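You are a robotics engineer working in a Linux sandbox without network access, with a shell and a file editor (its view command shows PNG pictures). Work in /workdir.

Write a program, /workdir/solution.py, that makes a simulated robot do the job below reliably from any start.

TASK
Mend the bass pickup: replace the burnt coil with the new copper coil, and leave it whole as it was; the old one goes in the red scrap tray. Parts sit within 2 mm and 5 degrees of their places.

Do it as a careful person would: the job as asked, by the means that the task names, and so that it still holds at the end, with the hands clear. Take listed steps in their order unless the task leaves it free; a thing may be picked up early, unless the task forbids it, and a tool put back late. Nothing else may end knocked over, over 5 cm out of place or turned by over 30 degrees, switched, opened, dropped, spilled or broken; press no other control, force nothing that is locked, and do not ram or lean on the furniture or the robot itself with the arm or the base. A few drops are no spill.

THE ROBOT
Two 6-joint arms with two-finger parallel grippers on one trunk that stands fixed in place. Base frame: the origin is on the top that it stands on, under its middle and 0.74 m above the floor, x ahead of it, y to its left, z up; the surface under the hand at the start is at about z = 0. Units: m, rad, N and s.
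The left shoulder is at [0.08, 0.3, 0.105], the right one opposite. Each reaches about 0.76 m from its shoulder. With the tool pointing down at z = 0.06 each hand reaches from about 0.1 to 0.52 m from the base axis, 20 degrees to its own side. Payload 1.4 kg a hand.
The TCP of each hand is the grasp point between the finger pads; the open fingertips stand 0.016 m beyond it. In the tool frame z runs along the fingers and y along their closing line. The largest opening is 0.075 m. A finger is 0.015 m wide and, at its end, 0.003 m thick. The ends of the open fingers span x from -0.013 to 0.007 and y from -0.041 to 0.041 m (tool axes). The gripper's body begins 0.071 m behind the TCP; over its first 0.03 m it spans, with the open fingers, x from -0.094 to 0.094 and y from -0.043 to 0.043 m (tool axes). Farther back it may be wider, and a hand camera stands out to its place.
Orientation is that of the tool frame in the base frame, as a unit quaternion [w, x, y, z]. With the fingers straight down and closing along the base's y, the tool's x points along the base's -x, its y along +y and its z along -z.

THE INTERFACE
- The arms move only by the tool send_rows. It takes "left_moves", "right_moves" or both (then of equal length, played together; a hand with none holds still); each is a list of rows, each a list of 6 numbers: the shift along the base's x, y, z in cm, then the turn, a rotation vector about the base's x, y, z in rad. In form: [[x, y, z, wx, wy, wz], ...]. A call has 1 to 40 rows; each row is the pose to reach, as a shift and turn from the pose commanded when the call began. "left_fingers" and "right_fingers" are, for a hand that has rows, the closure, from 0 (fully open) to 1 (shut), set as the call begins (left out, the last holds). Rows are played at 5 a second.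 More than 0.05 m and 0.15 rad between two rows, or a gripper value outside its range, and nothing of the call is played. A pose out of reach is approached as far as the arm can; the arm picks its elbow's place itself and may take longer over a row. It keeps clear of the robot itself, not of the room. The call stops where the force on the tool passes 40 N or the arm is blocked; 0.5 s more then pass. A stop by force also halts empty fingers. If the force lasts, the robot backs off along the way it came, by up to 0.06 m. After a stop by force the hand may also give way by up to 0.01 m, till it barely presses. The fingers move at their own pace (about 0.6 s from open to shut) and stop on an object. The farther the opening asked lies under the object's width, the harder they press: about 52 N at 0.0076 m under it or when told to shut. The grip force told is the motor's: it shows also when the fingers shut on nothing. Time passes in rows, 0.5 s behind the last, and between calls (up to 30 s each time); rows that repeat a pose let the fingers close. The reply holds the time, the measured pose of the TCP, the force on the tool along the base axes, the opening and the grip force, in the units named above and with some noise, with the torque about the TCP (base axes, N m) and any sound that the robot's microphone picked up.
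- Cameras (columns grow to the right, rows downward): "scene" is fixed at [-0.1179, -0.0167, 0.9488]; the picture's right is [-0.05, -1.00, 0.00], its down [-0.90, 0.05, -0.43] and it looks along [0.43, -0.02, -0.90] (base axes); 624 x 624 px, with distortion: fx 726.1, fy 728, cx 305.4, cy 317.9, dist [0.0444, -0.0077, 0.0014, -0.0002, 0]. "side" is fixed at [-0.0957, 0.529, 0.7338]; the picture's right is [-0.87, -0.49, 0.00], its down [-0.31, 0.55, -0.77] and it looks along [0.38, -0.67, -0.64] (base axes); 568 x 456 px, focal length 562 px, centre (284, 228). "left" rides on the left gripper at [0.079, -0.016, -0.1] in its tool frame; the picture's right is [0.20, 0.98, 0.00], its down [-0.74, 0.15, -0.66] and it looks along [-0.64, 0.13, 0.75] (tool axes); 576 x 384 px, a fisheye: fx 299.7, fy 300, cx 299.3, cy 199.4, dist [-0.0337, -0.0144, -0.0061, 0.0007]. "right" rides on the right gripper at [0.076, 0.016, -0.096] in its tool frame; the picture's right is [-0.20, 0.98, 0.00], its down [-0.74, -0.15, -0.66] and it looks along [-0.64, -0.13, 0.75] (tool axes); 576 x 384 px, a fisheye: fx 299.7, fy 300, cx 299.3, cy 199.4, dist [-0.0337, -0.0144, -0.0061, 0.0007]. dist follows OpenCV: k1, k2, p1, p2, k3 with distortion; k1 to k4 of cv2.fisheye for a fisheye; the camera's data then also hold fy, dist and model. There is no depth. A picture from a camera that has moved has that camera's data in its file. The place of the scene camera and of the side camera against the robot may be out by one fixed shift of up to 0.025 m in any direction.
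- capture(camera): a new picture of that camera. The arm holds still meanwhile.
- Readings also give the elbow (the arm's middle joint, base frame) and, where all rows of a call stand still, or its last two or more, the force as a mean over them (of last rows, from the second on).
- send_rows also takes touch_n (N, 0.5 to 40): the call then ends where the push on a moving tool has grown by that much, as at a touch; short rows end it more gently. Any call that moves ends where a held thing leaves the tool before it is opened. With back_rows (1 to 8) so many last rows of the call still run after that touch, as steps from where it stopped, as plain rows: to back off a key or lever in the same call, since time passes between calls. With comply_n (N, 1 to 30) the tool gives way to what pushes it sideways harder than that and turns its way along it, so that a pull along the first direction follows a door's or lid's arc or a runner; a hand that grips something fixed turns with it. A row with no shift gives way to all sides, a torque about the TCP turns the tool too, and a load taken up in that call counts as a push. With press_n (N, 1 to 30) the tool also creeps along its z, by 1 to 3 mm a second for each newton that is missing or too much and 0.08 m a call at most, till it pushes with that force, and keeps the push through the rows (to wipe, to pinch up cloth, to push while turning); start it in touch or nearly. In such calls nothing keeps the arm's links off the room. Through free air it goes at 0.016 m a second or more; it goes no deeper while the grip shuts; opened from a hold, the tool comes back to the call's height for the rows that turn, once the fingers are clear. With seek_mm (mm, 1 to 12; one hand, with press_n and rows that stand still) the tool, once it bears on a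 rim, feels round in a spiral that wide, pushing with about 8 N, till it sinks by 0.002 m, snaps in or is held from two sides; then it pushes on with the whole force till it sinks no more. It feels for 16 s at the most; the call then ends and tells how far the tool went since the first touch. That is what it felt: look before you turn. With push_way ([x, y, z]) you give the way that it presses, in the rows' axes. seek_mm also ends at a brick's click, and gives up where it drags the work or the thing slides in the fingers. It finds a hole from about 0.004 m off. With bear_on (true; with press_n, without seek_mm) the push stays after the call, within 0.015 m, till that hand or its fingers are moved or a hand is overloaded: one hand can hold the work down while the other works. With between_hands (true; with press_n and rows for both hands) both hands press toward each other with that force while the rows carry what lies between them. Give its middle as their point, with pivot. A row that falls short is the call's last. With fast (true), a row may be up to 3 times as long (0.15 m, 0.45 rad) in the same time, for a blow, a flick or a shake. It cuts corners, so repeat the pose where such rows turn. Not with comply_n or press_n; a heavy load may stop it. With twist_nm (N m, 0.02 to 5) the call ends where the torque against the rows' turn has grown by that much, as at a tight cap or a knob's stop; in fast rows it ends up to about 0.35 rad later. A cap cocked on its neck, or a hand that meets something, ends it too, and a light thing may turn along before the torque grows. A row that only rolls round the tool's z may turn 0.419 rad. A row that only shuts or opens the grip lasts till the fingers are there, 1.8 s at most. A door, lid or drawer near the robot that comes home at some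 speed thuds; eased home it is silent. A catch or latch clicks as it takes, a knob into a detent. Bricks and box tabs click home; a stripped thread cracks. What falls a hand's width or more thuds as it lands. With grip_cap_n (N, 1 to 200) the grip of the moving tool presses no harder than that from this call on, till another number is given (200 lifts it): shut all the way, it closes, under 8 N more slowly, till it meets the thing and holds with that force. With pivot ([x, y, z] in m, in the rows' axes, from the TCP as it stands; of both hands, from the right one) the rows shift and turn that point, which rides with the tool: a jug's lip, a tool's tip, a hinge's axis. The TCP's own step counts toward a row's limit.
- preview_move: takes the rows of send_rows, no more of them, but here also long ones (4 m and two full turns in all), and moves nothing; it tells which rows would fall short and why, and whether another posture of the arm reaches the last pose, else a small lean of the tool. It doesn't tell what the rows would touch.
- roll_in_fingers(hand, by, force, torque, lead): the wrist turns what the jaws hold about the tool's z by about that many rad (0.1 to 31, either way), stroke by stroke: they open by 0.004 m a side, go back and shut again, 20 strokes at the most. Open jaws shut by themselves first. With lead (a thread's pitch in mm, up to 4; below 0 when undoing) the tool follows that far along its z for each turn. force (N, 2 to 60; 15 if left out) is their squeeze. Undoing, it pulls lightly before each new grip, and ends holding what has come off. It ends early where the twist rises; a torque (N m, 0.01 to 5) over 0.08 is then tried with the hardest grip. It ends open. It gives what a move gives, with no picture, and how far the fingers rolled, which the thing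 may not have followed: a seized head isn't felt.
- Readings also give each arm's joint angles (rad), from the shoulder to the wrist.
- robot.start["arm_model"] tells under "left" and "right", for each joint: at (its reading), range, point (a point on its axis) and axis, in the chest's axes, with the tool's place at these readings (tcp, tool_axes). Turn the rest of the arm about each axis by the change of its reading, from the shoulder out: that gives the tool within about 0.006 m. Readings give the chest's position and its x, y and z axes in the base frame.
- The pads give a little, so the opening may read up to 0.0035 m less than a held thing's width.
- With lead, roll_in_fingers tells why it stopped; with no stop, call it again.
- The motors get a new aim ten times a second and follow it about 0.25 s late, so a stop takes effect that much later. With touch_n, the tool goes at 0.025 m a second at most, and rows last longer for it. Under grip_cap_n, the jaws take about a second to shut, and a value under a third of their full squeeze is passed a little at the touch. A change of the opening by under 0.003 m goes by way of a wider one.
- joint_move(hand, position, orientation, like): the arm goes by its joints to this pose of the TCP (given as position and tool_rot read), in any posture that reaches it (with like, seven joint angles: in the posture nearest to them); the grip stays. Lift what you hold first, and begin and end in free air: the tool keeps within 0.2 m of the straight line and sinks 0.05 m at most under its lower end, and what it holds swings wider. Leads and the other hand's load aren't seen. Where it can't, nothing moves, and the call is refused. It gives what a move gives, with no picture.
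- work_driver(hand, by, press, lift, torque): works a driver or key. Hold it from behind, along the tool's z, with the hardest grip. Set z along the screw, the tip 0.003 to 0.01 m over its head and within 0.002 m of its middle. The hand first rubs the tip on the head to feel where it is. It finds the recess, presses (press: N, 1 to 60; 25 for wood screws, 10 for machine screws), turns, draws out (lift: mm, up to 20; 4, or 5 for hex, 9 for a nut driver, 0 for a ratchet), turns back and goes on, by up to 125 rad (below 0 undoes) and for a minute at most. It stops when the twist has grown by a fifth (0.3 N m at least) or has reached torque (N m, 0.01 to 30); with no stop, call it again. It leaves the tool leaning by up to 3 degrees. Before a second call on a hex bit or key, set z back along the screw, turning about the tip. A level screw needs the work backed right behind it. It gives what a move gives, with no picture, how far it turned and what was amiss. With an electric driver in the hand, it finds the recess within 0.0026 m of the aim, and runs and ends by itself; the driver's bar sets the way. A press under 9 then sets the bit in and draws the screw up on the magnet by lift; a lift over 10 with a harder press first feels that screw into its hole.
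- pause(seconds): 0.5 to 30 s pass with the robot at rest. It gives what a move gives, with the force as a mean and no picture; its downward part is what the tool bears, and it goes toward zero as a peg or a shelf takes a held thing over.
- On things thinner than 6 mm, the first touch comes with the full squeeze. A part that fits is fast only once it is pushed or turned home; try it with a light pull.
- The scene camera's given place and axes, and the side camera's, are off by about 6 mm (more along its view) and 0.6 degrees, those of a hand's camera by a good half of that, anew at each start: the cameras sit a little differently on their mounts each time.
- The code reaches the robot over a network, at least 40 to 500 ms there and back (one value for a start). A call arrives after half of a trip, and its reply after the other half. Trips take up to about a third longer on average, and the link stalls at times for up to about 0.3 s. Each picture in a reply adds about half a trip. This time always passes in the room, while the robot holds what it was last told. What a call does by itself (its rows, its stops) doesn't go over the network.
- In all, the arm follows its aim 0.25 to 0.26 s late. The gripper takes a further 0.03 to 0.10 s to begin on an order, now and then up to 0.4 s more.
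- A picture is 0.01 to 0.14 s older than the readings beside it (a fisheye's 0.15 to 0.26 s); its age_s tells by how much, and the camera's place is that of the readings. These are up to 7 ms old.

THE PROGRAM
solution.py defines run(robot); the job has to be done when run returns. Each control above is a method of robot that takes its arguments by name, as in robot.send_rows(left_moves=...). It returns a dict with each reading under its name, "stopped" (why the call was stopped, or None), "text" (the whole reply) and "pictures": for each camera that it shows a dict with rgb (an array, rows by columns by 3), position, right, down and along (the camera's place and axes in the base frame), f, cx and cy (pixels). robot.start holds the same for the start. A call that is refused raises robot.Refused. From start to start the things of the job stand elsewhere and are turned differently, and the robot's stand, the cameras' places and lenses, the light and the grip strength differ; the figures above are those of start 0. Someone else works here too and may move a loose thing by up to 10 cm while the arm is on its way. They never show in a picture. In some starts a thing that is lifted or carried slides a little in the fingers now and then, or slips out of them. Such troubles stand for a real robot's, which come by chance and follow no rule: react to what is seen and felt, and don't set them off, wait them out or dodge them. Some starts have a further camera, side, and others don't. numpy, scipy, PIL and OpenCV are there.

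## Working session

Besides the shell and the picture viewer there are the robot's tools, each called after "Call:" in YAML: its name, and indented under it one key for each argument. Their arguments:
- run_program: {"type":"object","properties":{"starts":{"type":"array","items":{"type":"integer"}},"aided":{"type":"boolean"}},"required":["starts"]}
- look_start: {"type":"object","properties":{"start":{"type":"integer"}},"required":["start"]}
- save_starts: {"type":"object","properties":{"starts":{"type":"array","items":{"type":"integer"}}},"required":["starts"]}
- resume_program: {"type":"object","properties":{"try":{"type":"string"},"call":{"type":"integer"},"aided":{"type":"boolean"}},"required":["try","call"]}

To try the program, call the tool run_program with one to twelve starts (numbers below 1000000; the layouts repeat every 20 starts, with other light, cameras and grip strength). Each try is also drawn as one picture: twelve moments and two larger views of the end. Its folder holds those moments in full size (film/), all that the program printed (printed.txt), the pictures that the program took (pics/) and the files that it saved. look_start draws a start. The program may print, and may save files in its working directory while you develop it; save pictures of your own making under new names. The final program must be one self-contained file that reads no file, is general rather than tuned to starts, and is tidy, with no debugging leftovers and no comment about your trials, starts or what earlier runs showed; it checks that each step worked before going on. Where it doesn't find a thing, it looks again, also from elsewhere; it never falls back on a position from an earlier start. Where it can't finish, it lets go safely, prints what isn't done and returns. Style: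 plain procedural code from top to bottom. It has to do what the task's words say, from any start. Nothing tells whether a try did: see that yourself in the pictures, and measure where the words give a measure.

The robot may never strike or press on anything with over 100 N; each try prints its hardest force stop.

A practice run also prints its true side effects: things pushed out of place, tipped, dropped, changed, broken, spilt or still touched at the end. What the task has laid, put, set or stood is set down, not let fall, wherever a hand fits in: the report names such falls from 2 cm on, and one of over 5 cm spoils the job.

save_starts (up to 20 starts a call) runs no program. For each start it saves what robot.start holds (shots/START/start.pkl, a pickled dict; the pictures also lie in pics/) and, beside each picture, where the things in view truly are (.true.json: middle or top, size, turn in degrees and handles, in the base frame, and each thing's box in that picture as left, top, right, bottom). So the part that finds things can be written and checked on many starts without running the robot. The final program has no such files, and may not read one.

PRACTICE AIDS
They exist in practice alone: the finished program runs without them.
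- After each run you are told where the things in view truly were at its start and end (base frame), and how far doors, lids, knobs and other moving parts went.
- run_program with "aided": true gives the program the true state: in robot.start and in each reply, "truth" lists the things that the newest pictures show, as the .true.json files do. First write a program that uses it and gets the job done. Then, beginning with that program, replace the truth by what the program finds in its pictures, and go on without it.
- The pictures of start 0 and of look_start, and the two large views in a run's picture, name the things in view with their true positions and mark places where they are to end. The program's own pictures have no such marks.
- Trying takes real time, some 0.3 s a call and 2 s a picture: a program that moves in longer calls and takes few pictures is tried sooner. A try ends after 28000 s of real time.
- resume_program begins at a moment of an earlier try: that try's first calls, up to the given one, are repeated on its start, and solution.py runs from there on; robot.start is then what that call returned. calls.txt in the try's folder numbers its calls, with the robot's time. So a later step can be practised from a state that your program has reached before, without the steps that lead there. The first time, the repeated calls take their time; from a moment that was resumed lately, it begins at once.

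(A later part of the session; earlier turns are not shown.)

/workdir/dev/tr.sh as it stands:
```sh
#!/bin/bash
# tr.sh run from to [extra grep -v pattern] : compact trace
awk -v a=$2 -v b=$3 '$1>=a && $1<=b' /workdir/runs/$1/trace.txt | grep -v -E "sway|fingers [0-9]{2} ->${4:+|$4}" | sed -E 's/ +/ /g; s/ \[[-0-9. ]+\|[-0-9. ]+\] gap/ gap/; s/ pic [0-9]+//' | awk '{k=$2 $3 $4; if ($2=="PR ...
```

```bash
cd /workdir && W=150 dev/tr.sh 017_start31 64 79 "mount|see holder|choose_grip|> set_down|move" | head -30;  W=150 dev/tr.sh 017_start31 188 204 "mount|see holder|choose_grip|> set_down" | head -30
```

```text
 64 fingers 0 -> 0.0
 65 > locate steel screen
 66 see steel screen None 32/2 true [333, -142, 4] -116.0 0
 66 see steel screen None 16/31 true [333, -142, 4] -116.0 0
 66 see steel screen* None 15/65 true [333, -142, 4] -116.0 0
 68 see steel screen None 57/3 true [333, -142, 4] -116.0 0
 68 see steel screen None 16/39 true [333, -142, 4] -116.0 0
 68 see steel screen* None 13/82 true [333, -142, 4] -116.0 0
 68 see steel screen None 27/100 19/100 14/100 true [333, -142, 4] -116.0 0
 68 see steel screen* (237.4 -129.3 0.0 h92.1 t0.1) 55/95 35/99 35/90 true [333, -142, 4] -116.0 0
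 68 see steel screen None 28/100 28/100 28/100 true [333, -142, 4] -116.0 0
 68 see steel screen* (233.5 -129.2 21.0 h86.2 t34.5) 78/97 69/96 67/97 true [333, -142, 4] -116.0 0
 68 > stand_up steel screen
 68 > top_direction steel screen
 70 see steel screen* None 65/0 61/0 60/0 true [333, -142, 4] -116.0 0
 70 < top_direction [ 0.94 0.11 -0.32]
 70 > take steel screen
 74 see steel screen* None 25/12 true [333, -142, 4] -116.0 0
 74 see steel screen* (234.9 -105.0 1.0 h92.6 t0.8) 38/88 30/89 37/68 true [333, -142, 4] -116.0 0
 74 > locate steel screen
 75 see steel screen None 25/30 true [333, -142, 4] -116.0 0
 75 see steel screen* None 25/12 true [333, -142, 4] -116.0 0
 77 see steel screen None 22/29 true [333, -142, 4] -116.0 0
 77 see steel screen* None 27/11 true [333, -142, 4] -116.0 0
 77 see steel screen None 28/98 18/100 15/100 true [333, -142, 4] -116.0 0
 77 see steel screen* None 53/55 54/49 55/41 true [333, -142, 4] -116.0 0
 77 see steel screen (197.0 -181.4 0.8 h-1.8 t29.4) 33/100 32/100 32/100 true [333, -142, 4] -116.0 0
 77 see steel screen* (239.2 -97.6 13.4 h90.9 t20.5) 72/95 70/97 70/97 true [333, -142, 4] -116.0 0
 79 see steel screen None 32/13 true [333, -142, 4] -116.0 0
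 79 see steel screen* None 83/25 true [333, -142, 4] -116.0 0
188 see copper coil (275.0 -116.4 24.2 h-90.0 t0.3) 79/69/100 rel[-0.24 -0.21 24.79 | -0.0 0.1 0.4] true [269, -115, 31] -90.0 0
188 > bring steel screen fit is_fitted
188 > take steel screen
191 move (339.1 -143.8 48.3 h-116.9 t0.0) gap 41.0 t 495
192 see steel screen (339.6 -145.7 -1.1 h63.1 t0.1) 48/100 true [333, -142, 4] -116.0 0
192 see steel screen (339.5 -145.8 -0.5 h63.0 t0.1) 46/100 13/100 10/100 true [333, -142, 4] -116.0 0
192 > locate steel screen
193 see steel screen (339.6 -145.5 -0.9 h63.1 t0.2) 49/100 true [333, -142, 4] -116.0 0
193 see steel screen* None 13/100 true [333, -142, 4] -116.0 0
194 move (327.8 -166.1 95.0 h-116.9 t0.0) gap 41.0 t 500
195 see steel screen (340.7 -145.9 -1.0 h62.9 t0.2) 63/100 true [333, -142, 4] -116.0 0
195 see steel screen* None 13/100 true [333, -142, 4] -116.0 0
195 > take steel screen
198 move (340.7 -145.9 48.3 h-117.1 t0.0) gap 41.0 t 506
199 see steel screen (338.8 -143.5 -1.7 h63.2 t0.2) 51/100 true [333, -142, 4] -116.0 0
199 see steel screen None 18/100 11/100 8/100 true [333, -142, 4] -116.0 0
199 > locate steel screen
200 see steel screen (338.9 -143.5 -1.5 h63.4 t0.2) 48/100 true [333, -142, 4] -116.0 0
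200 see steel screen* None 29/97 true [333, -142, 4] -116.0 0
201 move (329.4 -168.2 95.0 h-117.1 t0.0) gap 41.0 t 510
202 see steel screen (340.6 -146.3 -0.4 h62.8 t0.2) 54/100 true [333, -142, 4] -116.0 0
202 see steel screen* (343.0 -147.2 -1.0 h62.9 t0.2) 53/98 true [333, -142, 4] -116.0 0
202 see steel screen (340.5 -146.3 -0.1 h62.8 t0.2) 53/100 26/100 22/100 true [333, -142, 4] -116.0 0
202 see steel screen* None 29/96 25/96 23/99 true [333, -142, 4] -116.0 0
202 see steel screen (339.9 -147.3 1.9 h62.7 t2.5) 58/100 55/100 47/100 true [333, -142, 4] -116.0 0
202 see steel screen* (317.0 -114.0 37.3 h87.5 t27.6) 64/100 62/100 62/100 true [333, -142, 4] -116.0 0
202 > take steel screen
```

```bash
cd /workdir && wc -l src/* && cat src/a_head.py src/b_shapes.py
```

```text
   67 src/a_head.py
  172 src/b_shapes.py
  243 src/c_vision.py
  169 src/d_arm.py
  351 src/e_look.py
  392 src/f_job.py
 1394 total
"""Mend the bass pickup.

The right hand lifts the cover, the white coil and the steel screen off the pole pins and
parks them, lays the burnt coil in the scrap tray, and stacks the copper coil, the screen,
the white coil and the cover back on the pins. Things are located by fitting their outlines
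to the pictures, and every grasp and fit is steered and checked with the hand camera.

Lengths are in mm, angles in rad, poses are 4 x 4 matrices. A part's frame has its origin
under its middle, x along the row of holes (to a coil's round end) and z up.
"""
from types import SimpleNamespace

import cv2
import numpy as np
from scipy.ndimage import map_coordinates
from scipy.optimize import least_squares
from scipy.spatial import ConvexHull
from scipy.spatial.transform import Rotation

DEG = np.pi / 180
inv = np.linalg.inv
norm = np.linalg.norm


# ---------------------------------------------------------------- poses

def frame(shift=(0, 0, 0), turn=(0, 0, 0)):
    T = np.eye(4)
    T[:3, :3] = cv2.Rodrigues(np.array(turn, float))[0]
    T[:3, 3] = shift
    return T


def level(x, y, z, heading):
    return frame((x, y, z), (0, 0, heading))


def turn_of(T):
    return Rotation.from_matrix(T[:3, :3]).as_rotvec()


def heading_of(T):
    return np.arctan2(T[1, 0], T[0, 0])


def tilt_of(T):
    return np.arccos(np.clip(T[2, 2], -1, 1))


def offset_of(A, B):
    """Shift and turn that lead from A to B, in the axes of A."""
    D = inv(A) @ B
    return np.r_[D[:3, 3], turn_of(D)]


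def apply(T, points):
    return np.asarray(points, float) @ T[:3, :3].T + T[:3, 3]


def wrap(angle):
    return (angle + np.pi) % (2 * np.pi) - np.pi


OVER = frame(turn=(np.pi, 0, 0))        # a level frame -> the tool pointing down, and back
END_FOR_END = frame(turn=(0, 0, np.pi))


# ---------------------------------------------------------------- shapes
# An outline is a table of points on level edges, with the columns: place (3), outward
# direction (3), height of the wall under the edge, whether the wall's foot counts where the
# wall is seen (a silhouette), and the step in colour from outside to inside (3, 0 if unknown).

HOLES = np.array([-28.5, -9.5, 9.5, 28.5])
SEAT = 25.0                             # top of the base plate
PIN_TOP = 52.0
TRAY_FLOOR = 4.0
BLOCK = (84.55, 34.75, 20.9)            # half length, half width, height


def edge_rows(places, outward, wall, silhouette, step):
    outward = np.broadcast_to(outward, places.shape)
    return np.hstack([places, outward, np.tile([wall, silhouette, *step], (len(places), 1))])


def straight(a, b, z, outward, spacing, wall=0, silhouette=0, step=(0, 0, 0)):
    n = max(2, int(norm(np.subtract(b, a)) / spacing))
    places = np.linspace([*a, z], [*b, z], n + 2)[1:-1]
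    return edge_rows(places, [*outward, 0], wall, silhouette, step)


def curve(x, y, z, radius, first, last, n, wall=0):
    angles = np.linspace(first, last, 2 * n + 1)[1::2] * DEG
    outward = np.column_stack([np.cos(angles), np.sin(angles), 0 * angles])
    return edge_rows([x, y, z] + radius * outward, outward, wall, 0, (0, 0, 0))


def long_sides(x0, x1, half, z, spacing, **kind):
    return [straight((x0, s * half), (x1, s * half), z, (0, s), spacing, **kind) for s in (1, -1)]


def short_sides(x0, x1, half, z, spacing, **kind):
    return [straight((x, -half), (x, half), z, (s, 0), spacing, **kind) for x, s in ((x0, -1), (x1, 1))]


def hole_rims(radius, z):
    return [curve(x, 0, z, radius, 0, 360, 18) for x in HOLES]


def box_points(x0, x1, half, z0, z1):
    return np.array([(x, y, z) for x in np.linspace(x0, x1, 7) for y in (-half, half) for z in (z0, z1)])


def coil_outline(half, height, corner, hole):
    a, b = corner - 43, half - corner
    return np.vstack(long_sides(a, 43 - half, half, height, 3, wall=height) + hole_rims(hole, height) + [
        curve(43 - half, 0, height, half, -90, 90, 22, height),
        straight((-43, -b), (-43, b), height, (-1, 0), 1.2, height),
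        curve(a, b, height, corner, 90, 180, 6, height),
        curve(a, -b, height, corner, 180, 270, 6, height)])


def cover_outline():
    a, b, z = 46.4, 13.18, 27.5
    return np.vstack(long_sides(-a, a, b, z, 3, wall=z) + short_sides(-a, a, b, z, 1.5, wall=z)
                     + short_sides(-a, a, b, z, 1.5, wall=z, silhouette=1) + hole_rims(3.3, z))


def hollow_outline():
    """The cover upside down shows the edge from its rim to its dark inside."""
    a, b, z, inward = 44.6, 11.4, 27.5, (-0.45, -0.5, -0.7)
    return np.vstack(long_sides(-a, a, b, z, 2, step=inward) + short_sides(-a, a, b, z, 1, step=inward)
                     + short_sides(-46.4, 46.4, b, z, 2, wall=z, silhouette=1))


def screen_outline():
    sheet = dict(wall=1, silhouette=1)
    holes = np.vstack(hole_rims(3.33, 1))
    holes[:, 3:6] *= -1
    holes[:, 6:8] = 0.8, 1
    return np.vstack([holes] + short_sides(-42.95, 42.95, 10.85, 1, 1, **sheet)
                     + long_sides(-43, -36, 10.85, 1, 1.1, **sheet) + long_sides(36, 43, 10.85, 1, 1.1, **sheet)
                     + long_sides(-34, 34, 9.6, 7, 3, step=(-0.58, -0.58, -0.58)) + long_sides(-34, 34, 10.85, 7, 6))


def holder_outline():
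    a, b, z = BLOCK
    wood = dict(wall=z - 1.15, silhouette=1, step=(0.9, 0.2, -0.4))
    plate = dict(wall=3, silhouette=1, step=(-0.8, -0.55, -0.2))
    brass = dict(wall=2, silhouette=1, step=(0.7, 0.7, 0.1))
    rows = long_sides(-a, a, b, z, 3.5, **wood) + short_sides(-a, a, b, z, 2, **wood)
    rows += long_sides(-55.5, 55.5, 13.5, SEAT, 3, **plate) + short_sides(-55.5, 55.5, 13.5, SEAT, 0.6, **plate)
    for s in (1, -1):
        rows.append(straight((s * 51.1, -8.5), (s * 51.1, 8.5), 28.55, (-s, 0), 0.8, **brass))
    rows = np.vstack(rows)
    return rows[(np.abs(np.abs(rows[:, 0]) - 55.5) > 0.1) | (np.abs(rows[:, 1]) > 9.8)]


def tray_outline():
    a, b, z, corner = 58.3, 33.4, 25.5, 11.3
    rows = long_sides(-a, a, b + corner, z, 4) + short_sides(-a - corner, a + corner, b, z, 3)
    rows += [curve(a * x, b * y, z, corner, first, first + 90, 8)
             for x, y, first in ((1, 1, 0), (-1, 1, 90), (-1, -1, 180), (1, -1, 270))]
    return np.vstack(rows)


def form(outline, length, width, height, face, bite=0, keyed=False, toppled=False, trust=1):
    """A thing in one attitude.

    face is the height of the plane that shows best from above, bite how far the fingertips reach
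    below the top, keyed whether its two ends differ, and trust how telling a fit of the outline is.
    """
    return dict(outline=outline, length=length, width=width, height=height, face=face, bite=bite, keyed=keyed,
                toppled=toppled, trust=trust, body=box_points(-length / 2, length / 2, width / 2, 0, height))


def on_side(length, width, height, rounding):
    """A part that lies on its side, with its ends rounded off."""
    a, b = length / 2, width / 2
    flank = (2 * rounding - a, a - 2 * rounding, b, height, 2)
    rows = long_sides(*flank, wall=height) + long_sides(*flank, wall=height, silhouette=1)
    rows += short_sides(rounding / 9 - a, a - rounding / 9, b, height - rounding, 1, wall=height - 2 * rounding, silhouette=1)
    return form(np.vstack(rows), length, width, height, height, 0.4 * height, toppled=True, trust=0.7)


def pickup_part(name, seat, *attitudes):
    """seat is the height of its foot on the pins; the first attitude is the upright one."""
    return SimpleNamespace(name=name, seat=seat, attitudes=attitudes, **attitudes[0])


def set_attitude(part, attitude):
    vars(part).update(attitude)


HOLDER = SimpleNamespace(name="holder", **form(holder_outline(), 2 * BLOCK[0], 2 * BLOCK[1], BLOCK[2], BLOCK[2]))
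TRAY = SimpleNamespace(name="scrap tray", **form(tray_outline(), 140, 90, 26, 26))
COIL = form(coil_outline(10.7, 11, 6, 3.45), 86, 21, 11, 11, 7.7, True), on_side(86, 11, 21, 4.5)
BURNT = pickup_part("burnt coil", SEAT, *COIL)
COPPER = pickup_part("copper coil", SEAT, *COIL)
SCREEN = pickup_part("steel screen", SEAT + 11, form(screen_outline(), 86, 21.7, 7, 1, 4.7), on_side(86, 7, 21.7, 0))
WHITE = pickup_part("white coil", SEAT + 12, form(coil_outline(9.1, 13, 4, 3.45), 86, 18, 13, 13, 5, True),
                    on_side(86, 13, 18, 4))
COVER = pickup_part("cover", SEAT, form(cover_outline(), 92.8, 26.4, 27.5, 27.5, 16), on_side(92.8, 27.5, 26.4, 0),
                    form(hollow_outline(), 92.8, 26.4, 27.5, 27.5, 11, toppled=True))
PINS = [box_points(x - 3, x + 3, 3, SEAT, PIN_TOP) for x in HOLES]
HOLDER_BODIES = [HOLDER.body, box_points(-72, 72, 13.5, 0, SEAT), *PINS]
TRAY_BODIES = [box_points(-70, 70, 45, 0, TRAY_FLOOR)] + [
    wall * side for wall in (box_points(66, 70, 45, 0, 26), box_points(-70, 70, 2, 0, 26) + [0, 43, 0])
    for side in ([1, 1, 1], [-1, -1, 1])]

# Corners of a finger as the hand camera sees it: tool x, y beyond half the opening, tool z.
FINGER = np.array([[7.13, 24.53, -53.13], [7.22, 7.5, -12.46], [6.87, 2.71, 15.66], [4.49, 0.36, 17.69],
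                   [-8.8, -0.4, 9.92], [-53.09, 2.44, -39.92]])
FINGERTIP = 16.0


def finger_points(side, gap, spacing=1.5):
    """Points along one finger's silhouette, each with the direction of its edge."""
    corners = (FINGER + [0, gap / 2, 0]) * [1, side, 1]
    places, ways = [], []
    for a, b in zip(corners, corners[1:]):
        n = max(3, int(norm(b - a) / spacing))
        places.append(a + np.linspace(0.14, 0.86, n)[:, None] * (b - a))
        ways.append(np.tile(side * (b - a) / norm(b - a), (n, 1)))
    return np.vstack(places), np.vstack(ways)


def finger_bodies(gap):
    base = [[7, 0, -60], [7, 28, -62], [-30, 0, -60]]
    lower = np.vstack([FINGER[1:5], [[7, 0, -12], [-25, 0, -12]]])
    upper = np.vstack([FINGER[[0, 1, 5]], base, [[7, 0, -12], [-25, 0, -12]]])
    return [(corners + [0, gap / 2, 0]) * [1, side, 1] for corners in (lower, upper) for side in (1, -1)]


def hand_points(gap):
    """Points on the underside of the fingers and of the gripper's body."""
    points = [(x, side * (gap / 2 + y), z) for z, thick in ((16, 3), (2, 5), (-12, 7.5), (-33, 16), (-53, 25))
              for x in np.linspace(0.8 * z - 22, 7, 6) for y in (0, thick) for side in (1, -1)]
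    return np.array(points + [(x, y, z) for x in np.linspace(-94, 94, 20) for y in (-43, 0, 43) for z in (-71, -86, -101)])
```

```bash
cd /workdir && cat src/c_vision.py
```

```text
# ---------------------------------------------------------------- pictures

def given_place(picture):
    axes = np.column_stack([picture["right"], picture["down"], picture["along"]])
    return frame(np.array(picture["position"]) * 1000, Rotation.from_matrix(axes).as_rotvec())


def new_view(picture, place):
    """A picture made ready for measuring; place is the camera's pose."""
    rgb = cv2.GaussianBlur(picture["rgb"].astype(np.float32), (3, 3), 0.45)
    height, width = rgb.shape[:2]
    view = SimpleNamespace(rgb=rgb, place=place, size=np.array([width, height]),
                           focal=np.array([picture["f"], picture.get("fy", picture["f"])]),
                           centre=np.array([picture["cx"], picture["cy"]]),
                           fisheye=picture.get("model") == "fisheye",
                           dist=np.r_[picture.get("dist", []), np.zeros(5)], hidden=[])
    rows = slice(0, height // 2) if view.fisheye else slice(height // 4, 3 * height // 4)
    pixels = rgb[rows, width // 6:5 * width // 6].reshape(-1, 3)[::5] + 4
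    grey = pixels[(np.abs(np.log(pixels[:, 0] / pixels[:, 2])) < 0.35) & (pixels[:, 1] > 55)]
    view.table = np.median(grey if len(grey) > 50 else pixels, axis=0)
    return view


def project(view, points, pose=np.eye(4)):
    """Pixels of points given in the frame of pose."""
    P = apply(inv(view.place) @ pose, points)
    k = view.dist
    if view.fisheye:
        r = np.hypot(P[..., :1], P[..., 1:2]) + 1e-9
        t = np.minimum(np.arctan2(r, P[..., 2:]), 1.45)
        flat = P[..., :2] / r * t * (1 + k[0] * t**2 + k[1] * t**4 + k[2] * t**6 + k[3] * t**8)
    else:
        flat = np.clip(P[..., :2] / np.maximum(P[..., 2:], 1), -1.5, 1.5)
        x, y = flat[..., :1], flat[..., 1:]
        r2 = x * x + y * y
        flat = flat * (1 + k[0] * r2 + k[1] * r2**2 + k[4] * r2**3) + np.concatenate(
            [2 * k[2] * x * y + k[3] * (r2 + 2 * x * x), k[2] * (r2 + 2 * y * y) + 2 * k[3] * x * y], -1)
    return flat * view.focal + view.centre


def clear_at(view, pixels, bodies=()):
    """Which pixels lie in the picture and behind none of the convex bodies."""
    mask = np.zeros(view.size[::-1], np.uint8)
    for body in view.hidden + list(bodies):
        hull = cv2.convexHull(project(view, body).astype(np.float32)).round().astype(np.int32)
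        cv2.fillConvexPoly(mask, hull, 1)
        cv2.polylines(mask, [hull], True, 1, 4)
    cell = np.clip(pixels.round().astype(int), 0, view.size - 1)
    inside = ((pixels > 3) & (pixels < view.size - 4)).all(-1)
    if view.fisheye:
        inside &= norm(pixels - view.centre, axis=-1) < 0.9 * view.focal[0]
    return inside & (mask[cell[..., 1], cell[..., 0]] == 0)


def colours_at(view, pixels):
    pixels = pixels.astype(np.float32)
    return cv2.remap(view.rgb, pixels[..., 0], pixels[..., 1], cv2.INTER_LINEAR, borderMode=cv2.BORDER_REPLICATE)


def ramp(value, zero, one):
    return np.clip((value - zero) / (one - zero), 0, 1)


def likeness(view, colours, thing):
    """From 0 to 1, how much colours look like the thing (the bare table for None)."""
    relative = np.log((np.maximum(colours, 0) + 4) / view.table)
    light = relative[..., 1]
    red, blue = relative[..., 0] - light, relative[..., 2] - light
    if thing is HOLDER:
        return ramp(red - blue, 0.3, 0.5) * ramp(red, 0.55, 0.42) * ramp(light, -0.7, -0.4)
    if thing is TRAY:
        return ramp(red, 0.5, 0.75) * ramp(blue, -0.38, -0.25)
    if thing is COPPER:
        return ramp(red, 0.42, 0.56) * ramp(blue, -0.22, -0.36)
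    if thing is COVER:
        return ramp(blue - red, 0.1, 0.3)
    if thing is BURNT:
        return ramp(light, -0.45, -0.75) * ramp(red - blue, 0.08, 0.25) * ramp(red, 0.8, 0.6)
    if thing is WHITE:
        return ramp(light + 4 * (red - blue), 0.15, 0.45) * ramp(red - blue, 0.45, 0.33) * ramp(light, -0.8, -0.5)
    if thing is SCREEN:
        return ramp(np.abs(red - blue), 0.4, 0.25) * ramp(light, -1.2, -0.9)
    return ramp(np.hypot(red, blue), 0.16, 0.09) * ramp(np.abs(light + 0.08), 0.5, 0.33)


def seen_points(view, outline, pose):
    """Outline points as seen from the camera: the foot of a wall that faces it is its silhouette."""
    eye = (inv(pose) @ view.place)[:3, 3]
    points = outline[:, :3].copy()
    facing = ((eye - points) * outline[:, 3:6]).sum(1) > 0
    points[:, 2] -= outline[:, 6] * outline[:, 7] * facing
    return points, facing


def edge_offsets(view, pixels, normals, steps, reach):
    """Distance along each normal to the nearest strong edge, and that edge's strength."""
    along = np.arange(-reach - 1, reach + 1.1, 0.5)
    tangents = normals[:, ::-1] * [-1, 1]
    at = (pixels[:, None, None] + along[:, None, None] * normals[:, None, None]
          + np.array([-0.7, 0.7])[:, None] * tangents[:, None, None])
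    profile = np.stack([map_coordinates(view.rgb[..., c], [at[..., 1], at[..., 0]], order=3, prefilter=False)
                        for c in range(3)], -1).mean(2)
    fall = (profile[:, :-2] - profile[:, 2:]) * 100 / view.table[1]
    strength = np.where(steps.any(1)[:, None], (fall * steps[:, None]).sum(2), norm(fall, axis=2))
    before, here, after = strength[:, :-2], strength[:, 1:-1], strength[:, 2:]
    along = along[2:-2]
    merit = np.where((here >= before) & (here > after) & (here > 0), here, 0) ** 0.7 * np.exp(-(along / reach) ** 2)
    best = np.arange(len(pixels)), merit.argmax(1)
    bend = np.minimum(before[best] - 2 * here[best] + after[best], -1e-6)
    fine = np.clip(0.25 * (before[best] - after[best]) / bend, -0.25, 0.25)
    return along[best[1]] + fine, np.where(merit[best] > 0, here[best], 0)


def measure_edges(view, thing, pose, bodies, reach):
    """Visible outline points of a thing, the pixels of their edges, the normals and the weights."""
    outline = thing.outline
    points, facing = seen_points(view, outline, pose)
    pixels = project(view, points, pose)
    way = project(view, points + 0.1 * np.cross([0, 0, 1], outline[:, 3:6]), pose) - pixels
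    normals = way[:, ::-1] * [-1, 1] / (norm(way, axis=1)[:, None] + 1e-12)
    outward = project(view, points + 0.1 * outline[:, 3:6], pose) - pixels
    normals *= np.sign((normals * outward).sum(1))[:, None]
    wall = ((project(view, points - outline[:, 6:7] * [0, 0, 1], pose) - pixels) * normals).sum(1)
    sliver = facing & (outline[:, 7] == 0) & (wall > 0.6) & (wall < 3)
    use = clear_at(view, pixels, bodies) & ~sliver
    if use.sum() < 12:
        return None
    offsets, strength = edge_offsets(view, pixels[use], normals[use], outline[use, 8:], reach)
    return points[use], pixels[use] + offsets[:, None] * normals[use], normals[use], ramp(strength, 2, 12)


def fit_pose(view, thing, pose, expected, spread, bodies=(), reaches=(5, 3, 2, 1.5)):
    """Pose at which a thing's outline lies on the picture's edges, and the share of it that does.

    spread tells how far (6 shifts and turns) the pose may lie from the expected one.
    """
    nudges = np.diag([0.02] * 3 + [0.0004] * 3)
    for reach in reaches:
        found = measure_edges(view, thing, pose, bodies, reach)
        if found is None:
            return pose, 0.0
        points, pixels, normals, weights = found
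        for _ in range(3):
            miss, *moved = [((project(view, points, pose @ frame(d[:3], d[3:])) - pixels) * normals).sum(1)
                            for d in [np.zeros(6), *nudges]]
            slope = (np.array(moved) - miss).T / nudges.diagonal()
            weight = weights / (1 + (miss / (0.3 * reach)) ** 2) ** 2 / (0.45 * reach) ** 2
            change = -np.linalg.solve(slope.T @ (slope * weight[:, None]) + np.diag(1 / spread**2),
                                      slope.T @ (weight * miss) + offset_of(expected, pose) / spread**2)
            pose = pose @ frame(change[:3], change[3:])
    good = np.exp(-(miss / 0.8) ** 4) * ramp(weights, 0, 0.2)
    return pose, float(good.sum() / max(len(good), 0.4 * len(thing.outline)))


def plan_view(view, centre, half, z, cell, bodies=()):
    """The picture laid flat on the level plane at height z: colours, and where they are valid."""
    steps = np.arange(-half, half + 1) * cell
    x, y = np.meshgrid(centre[0] + steps, centre[1] + steps)
    pixels = project(view, np.stack([x, y, np.full_like(x, z)], -1))
    return colours_at(view, pixels), clear_at(view, pixels, bodies)


def stencil(view, thing, pose, half, cell):
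    """What a thing looks like in a plan view: edge directions, and its colour against its surroundings."""
    eye, z = view.place[:3, 3], pose[2, 3] + thing.face
    points = apply(pose, seen_points(view, thing.outline, pose)[0])
    flat = eye + (points - eye) * ((z - eye[2]) / (points[:, 2] - eye[2]))[:, None]
    cells = np.clip(((flat[:, :2] - pose[:2, 3]) / cell).round().astype(int) + half, 0, 2 * half)
    angles = 2 * (np.arctan2(thing.outline[:, 4], thing.outline[:, 3]) + heading_of(pose))
    marks = np.zeros((2 * half + 1, 2 * half + 1, 3), np.float32)
    np.add.at(marks, (cells[:, 1], cells[:, 0]), np.column_stack([np.cos(angles), np.sin(angles), 0 * angles]))
    marks /= len(cells)
    steps = np.arange(-half, half + 1) * cell
    x, y = np.abs(np.tensordot(pose[:2, :2].T, np.meshgrid(steps, steps), 1))
    beyond = np.maximum(x - thing.length / 2, y - thing.width / 2)
    inner, outer = beyond < -1.5, (beyond > 1.5) & (beyond < 8)
    if thing is HOLDER:
        inner &= (x > 58) | (y > 15)
    marks[..., 2] = inner / inner.sum() - 0.5 * outer / outer.sum()
    return marks


def search(view, thing, centre, radius, headings, z=0.0, bodies=(), count=3):
    """The likeliest level poses of a thing with its foot at height z, the best first."""
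    cell = 1.0 if view.fisheye and radius < 60 else 1.6
    half, free = int((np.hypot(thing.length, thing.width) / 2 + 12) / cell), int(radius / cell) + 1
    colours, valid = plan_view(view, centre, half + free, z + thing.face, cell, bodies)
    logs = cv2.GaussianBlur(np.log(colours + 25), (0, 0), 0.7)
    gx, gy = cv2.Sobel(logs, -1, 1, 0) / 8, cv2.Sobel(logs, -1, 0, 1) / 8
    cos2, sin2, power = (gx * gx - gy * gy).sum(2), (2 * gx * gy).sum(2), (gx * gx + gy * gy).sum(2)
    layers = np.dstack([cos2 / (power + 0.0015), sin2 / (power + 0.0015), likeness(view, colours, thing)])
    layers = cv2.GaussianBlur((layers * valid[..., None]).astype(np.float32), (0, 0), 0.7)
    scores = np.array([cv2.matchTemplate(layers, stencil(view, thing, level(*centre[:2], z, heading), half, cell),
                                         cv2.TM_CCORR) for heading in headings])
    best, which = scores.max(0), scores.argmax(0)
    poses = []
    for _ in range(count):
        row, column = np.unravel_index(best.argmax(), best.shape)
        if best[row, column] > 0.2:
            poses.append(level(centre[0] + (column - free) * cell, centre[1] + (row - free) * cell,
                               z, headings[which[row, column]]))
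        cv2.circle(best, (int(column), int(row)), int(max(4, radius / 8) / cell), -1, -1)
    return poses


def colour_share(view, thing, pose, bodies=()):
    """How much of the visible top of a thing has its colour."""
    y = 0.36 * thing.width if thing is HOLDER else 0.27 * thing.width
    points = [[(x, side * y, thing.face) for x in np.linspace(-0.44, 0.44, 19) * thing.length] for side in (1, -1)]
    pixels = project(view, points, pose)
    clear = clear_at(view, pixels, bodies)
    return float(likeness(view, colours_at(view, pixels), thing)[clear].mean()) if clear.sum() > 5 else 0.0


def fit_mount(view, gap, given):
    """The hand camera's true pose on the tool, from the fingers' silhouettes, and the share that fits."""
    points, ways = map(np.vstack, zip(finger_points(1, gap), finger_points(-1, gap)))
    view.place = given
    pixels = project(view, points)
    way = project(view, points + 0.1 * ways) - pixels
    normals = way[:, ::-1] * [-1, 1] / norm(way, axis=1)[:, None]
    gy, gx = np.gradient(cv2.GaussianBlur(np.log(view.rgb.mean(2) + 10), (0, 0), 2))
    shifts = np.stack(np.meshgrid(*[np.arange(-15, 15.1, 1.2)] * 3), -1).reshape(-1, 3)
    u, v = np.clip(project(view, points[::2] - shifts[:, None]).round().astype(int), 0, view.size - 1).T
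    rise = np.clip(gx[v, u] * normals[::2, :1] + gy[v, u] * normals[::2, 1:], -0.05, 0.08).mean(0)
    change = np.r_[shifts[rise.argmax()], 0, 0, 0]
    spread = np.array([5, 5, 5, 0.2 * DEG, 0.2 * DEG, 0.2 * DEG])

    def seen(change):
        view.place = frame(change[:3]) @ given @ frame(turn=change[3:])
        return project(view, points)

    for reach in (5, 3, 2):
        pixels = seen(change)
        offsets, strength = edge_offsets(view, pixels, normals, np.full(points.shape, -0.58), reach)
        pixels += offsets[:, None] * normals
        weights = ramp(strength, 2, 12)
        change = least_squares(lambda c: np.r_[((seen(c) - pixels) * normals).sum(1) * weights / 0.4, c / spread],
                               change, loss="soft_l1", x_scale=spread).x
    miss = ((seen(change) - pixels) * normals).sum(1)
    return view.place, float(np.mean((np.abs(miss) < 0.7) & (weights > 0.1)))
```

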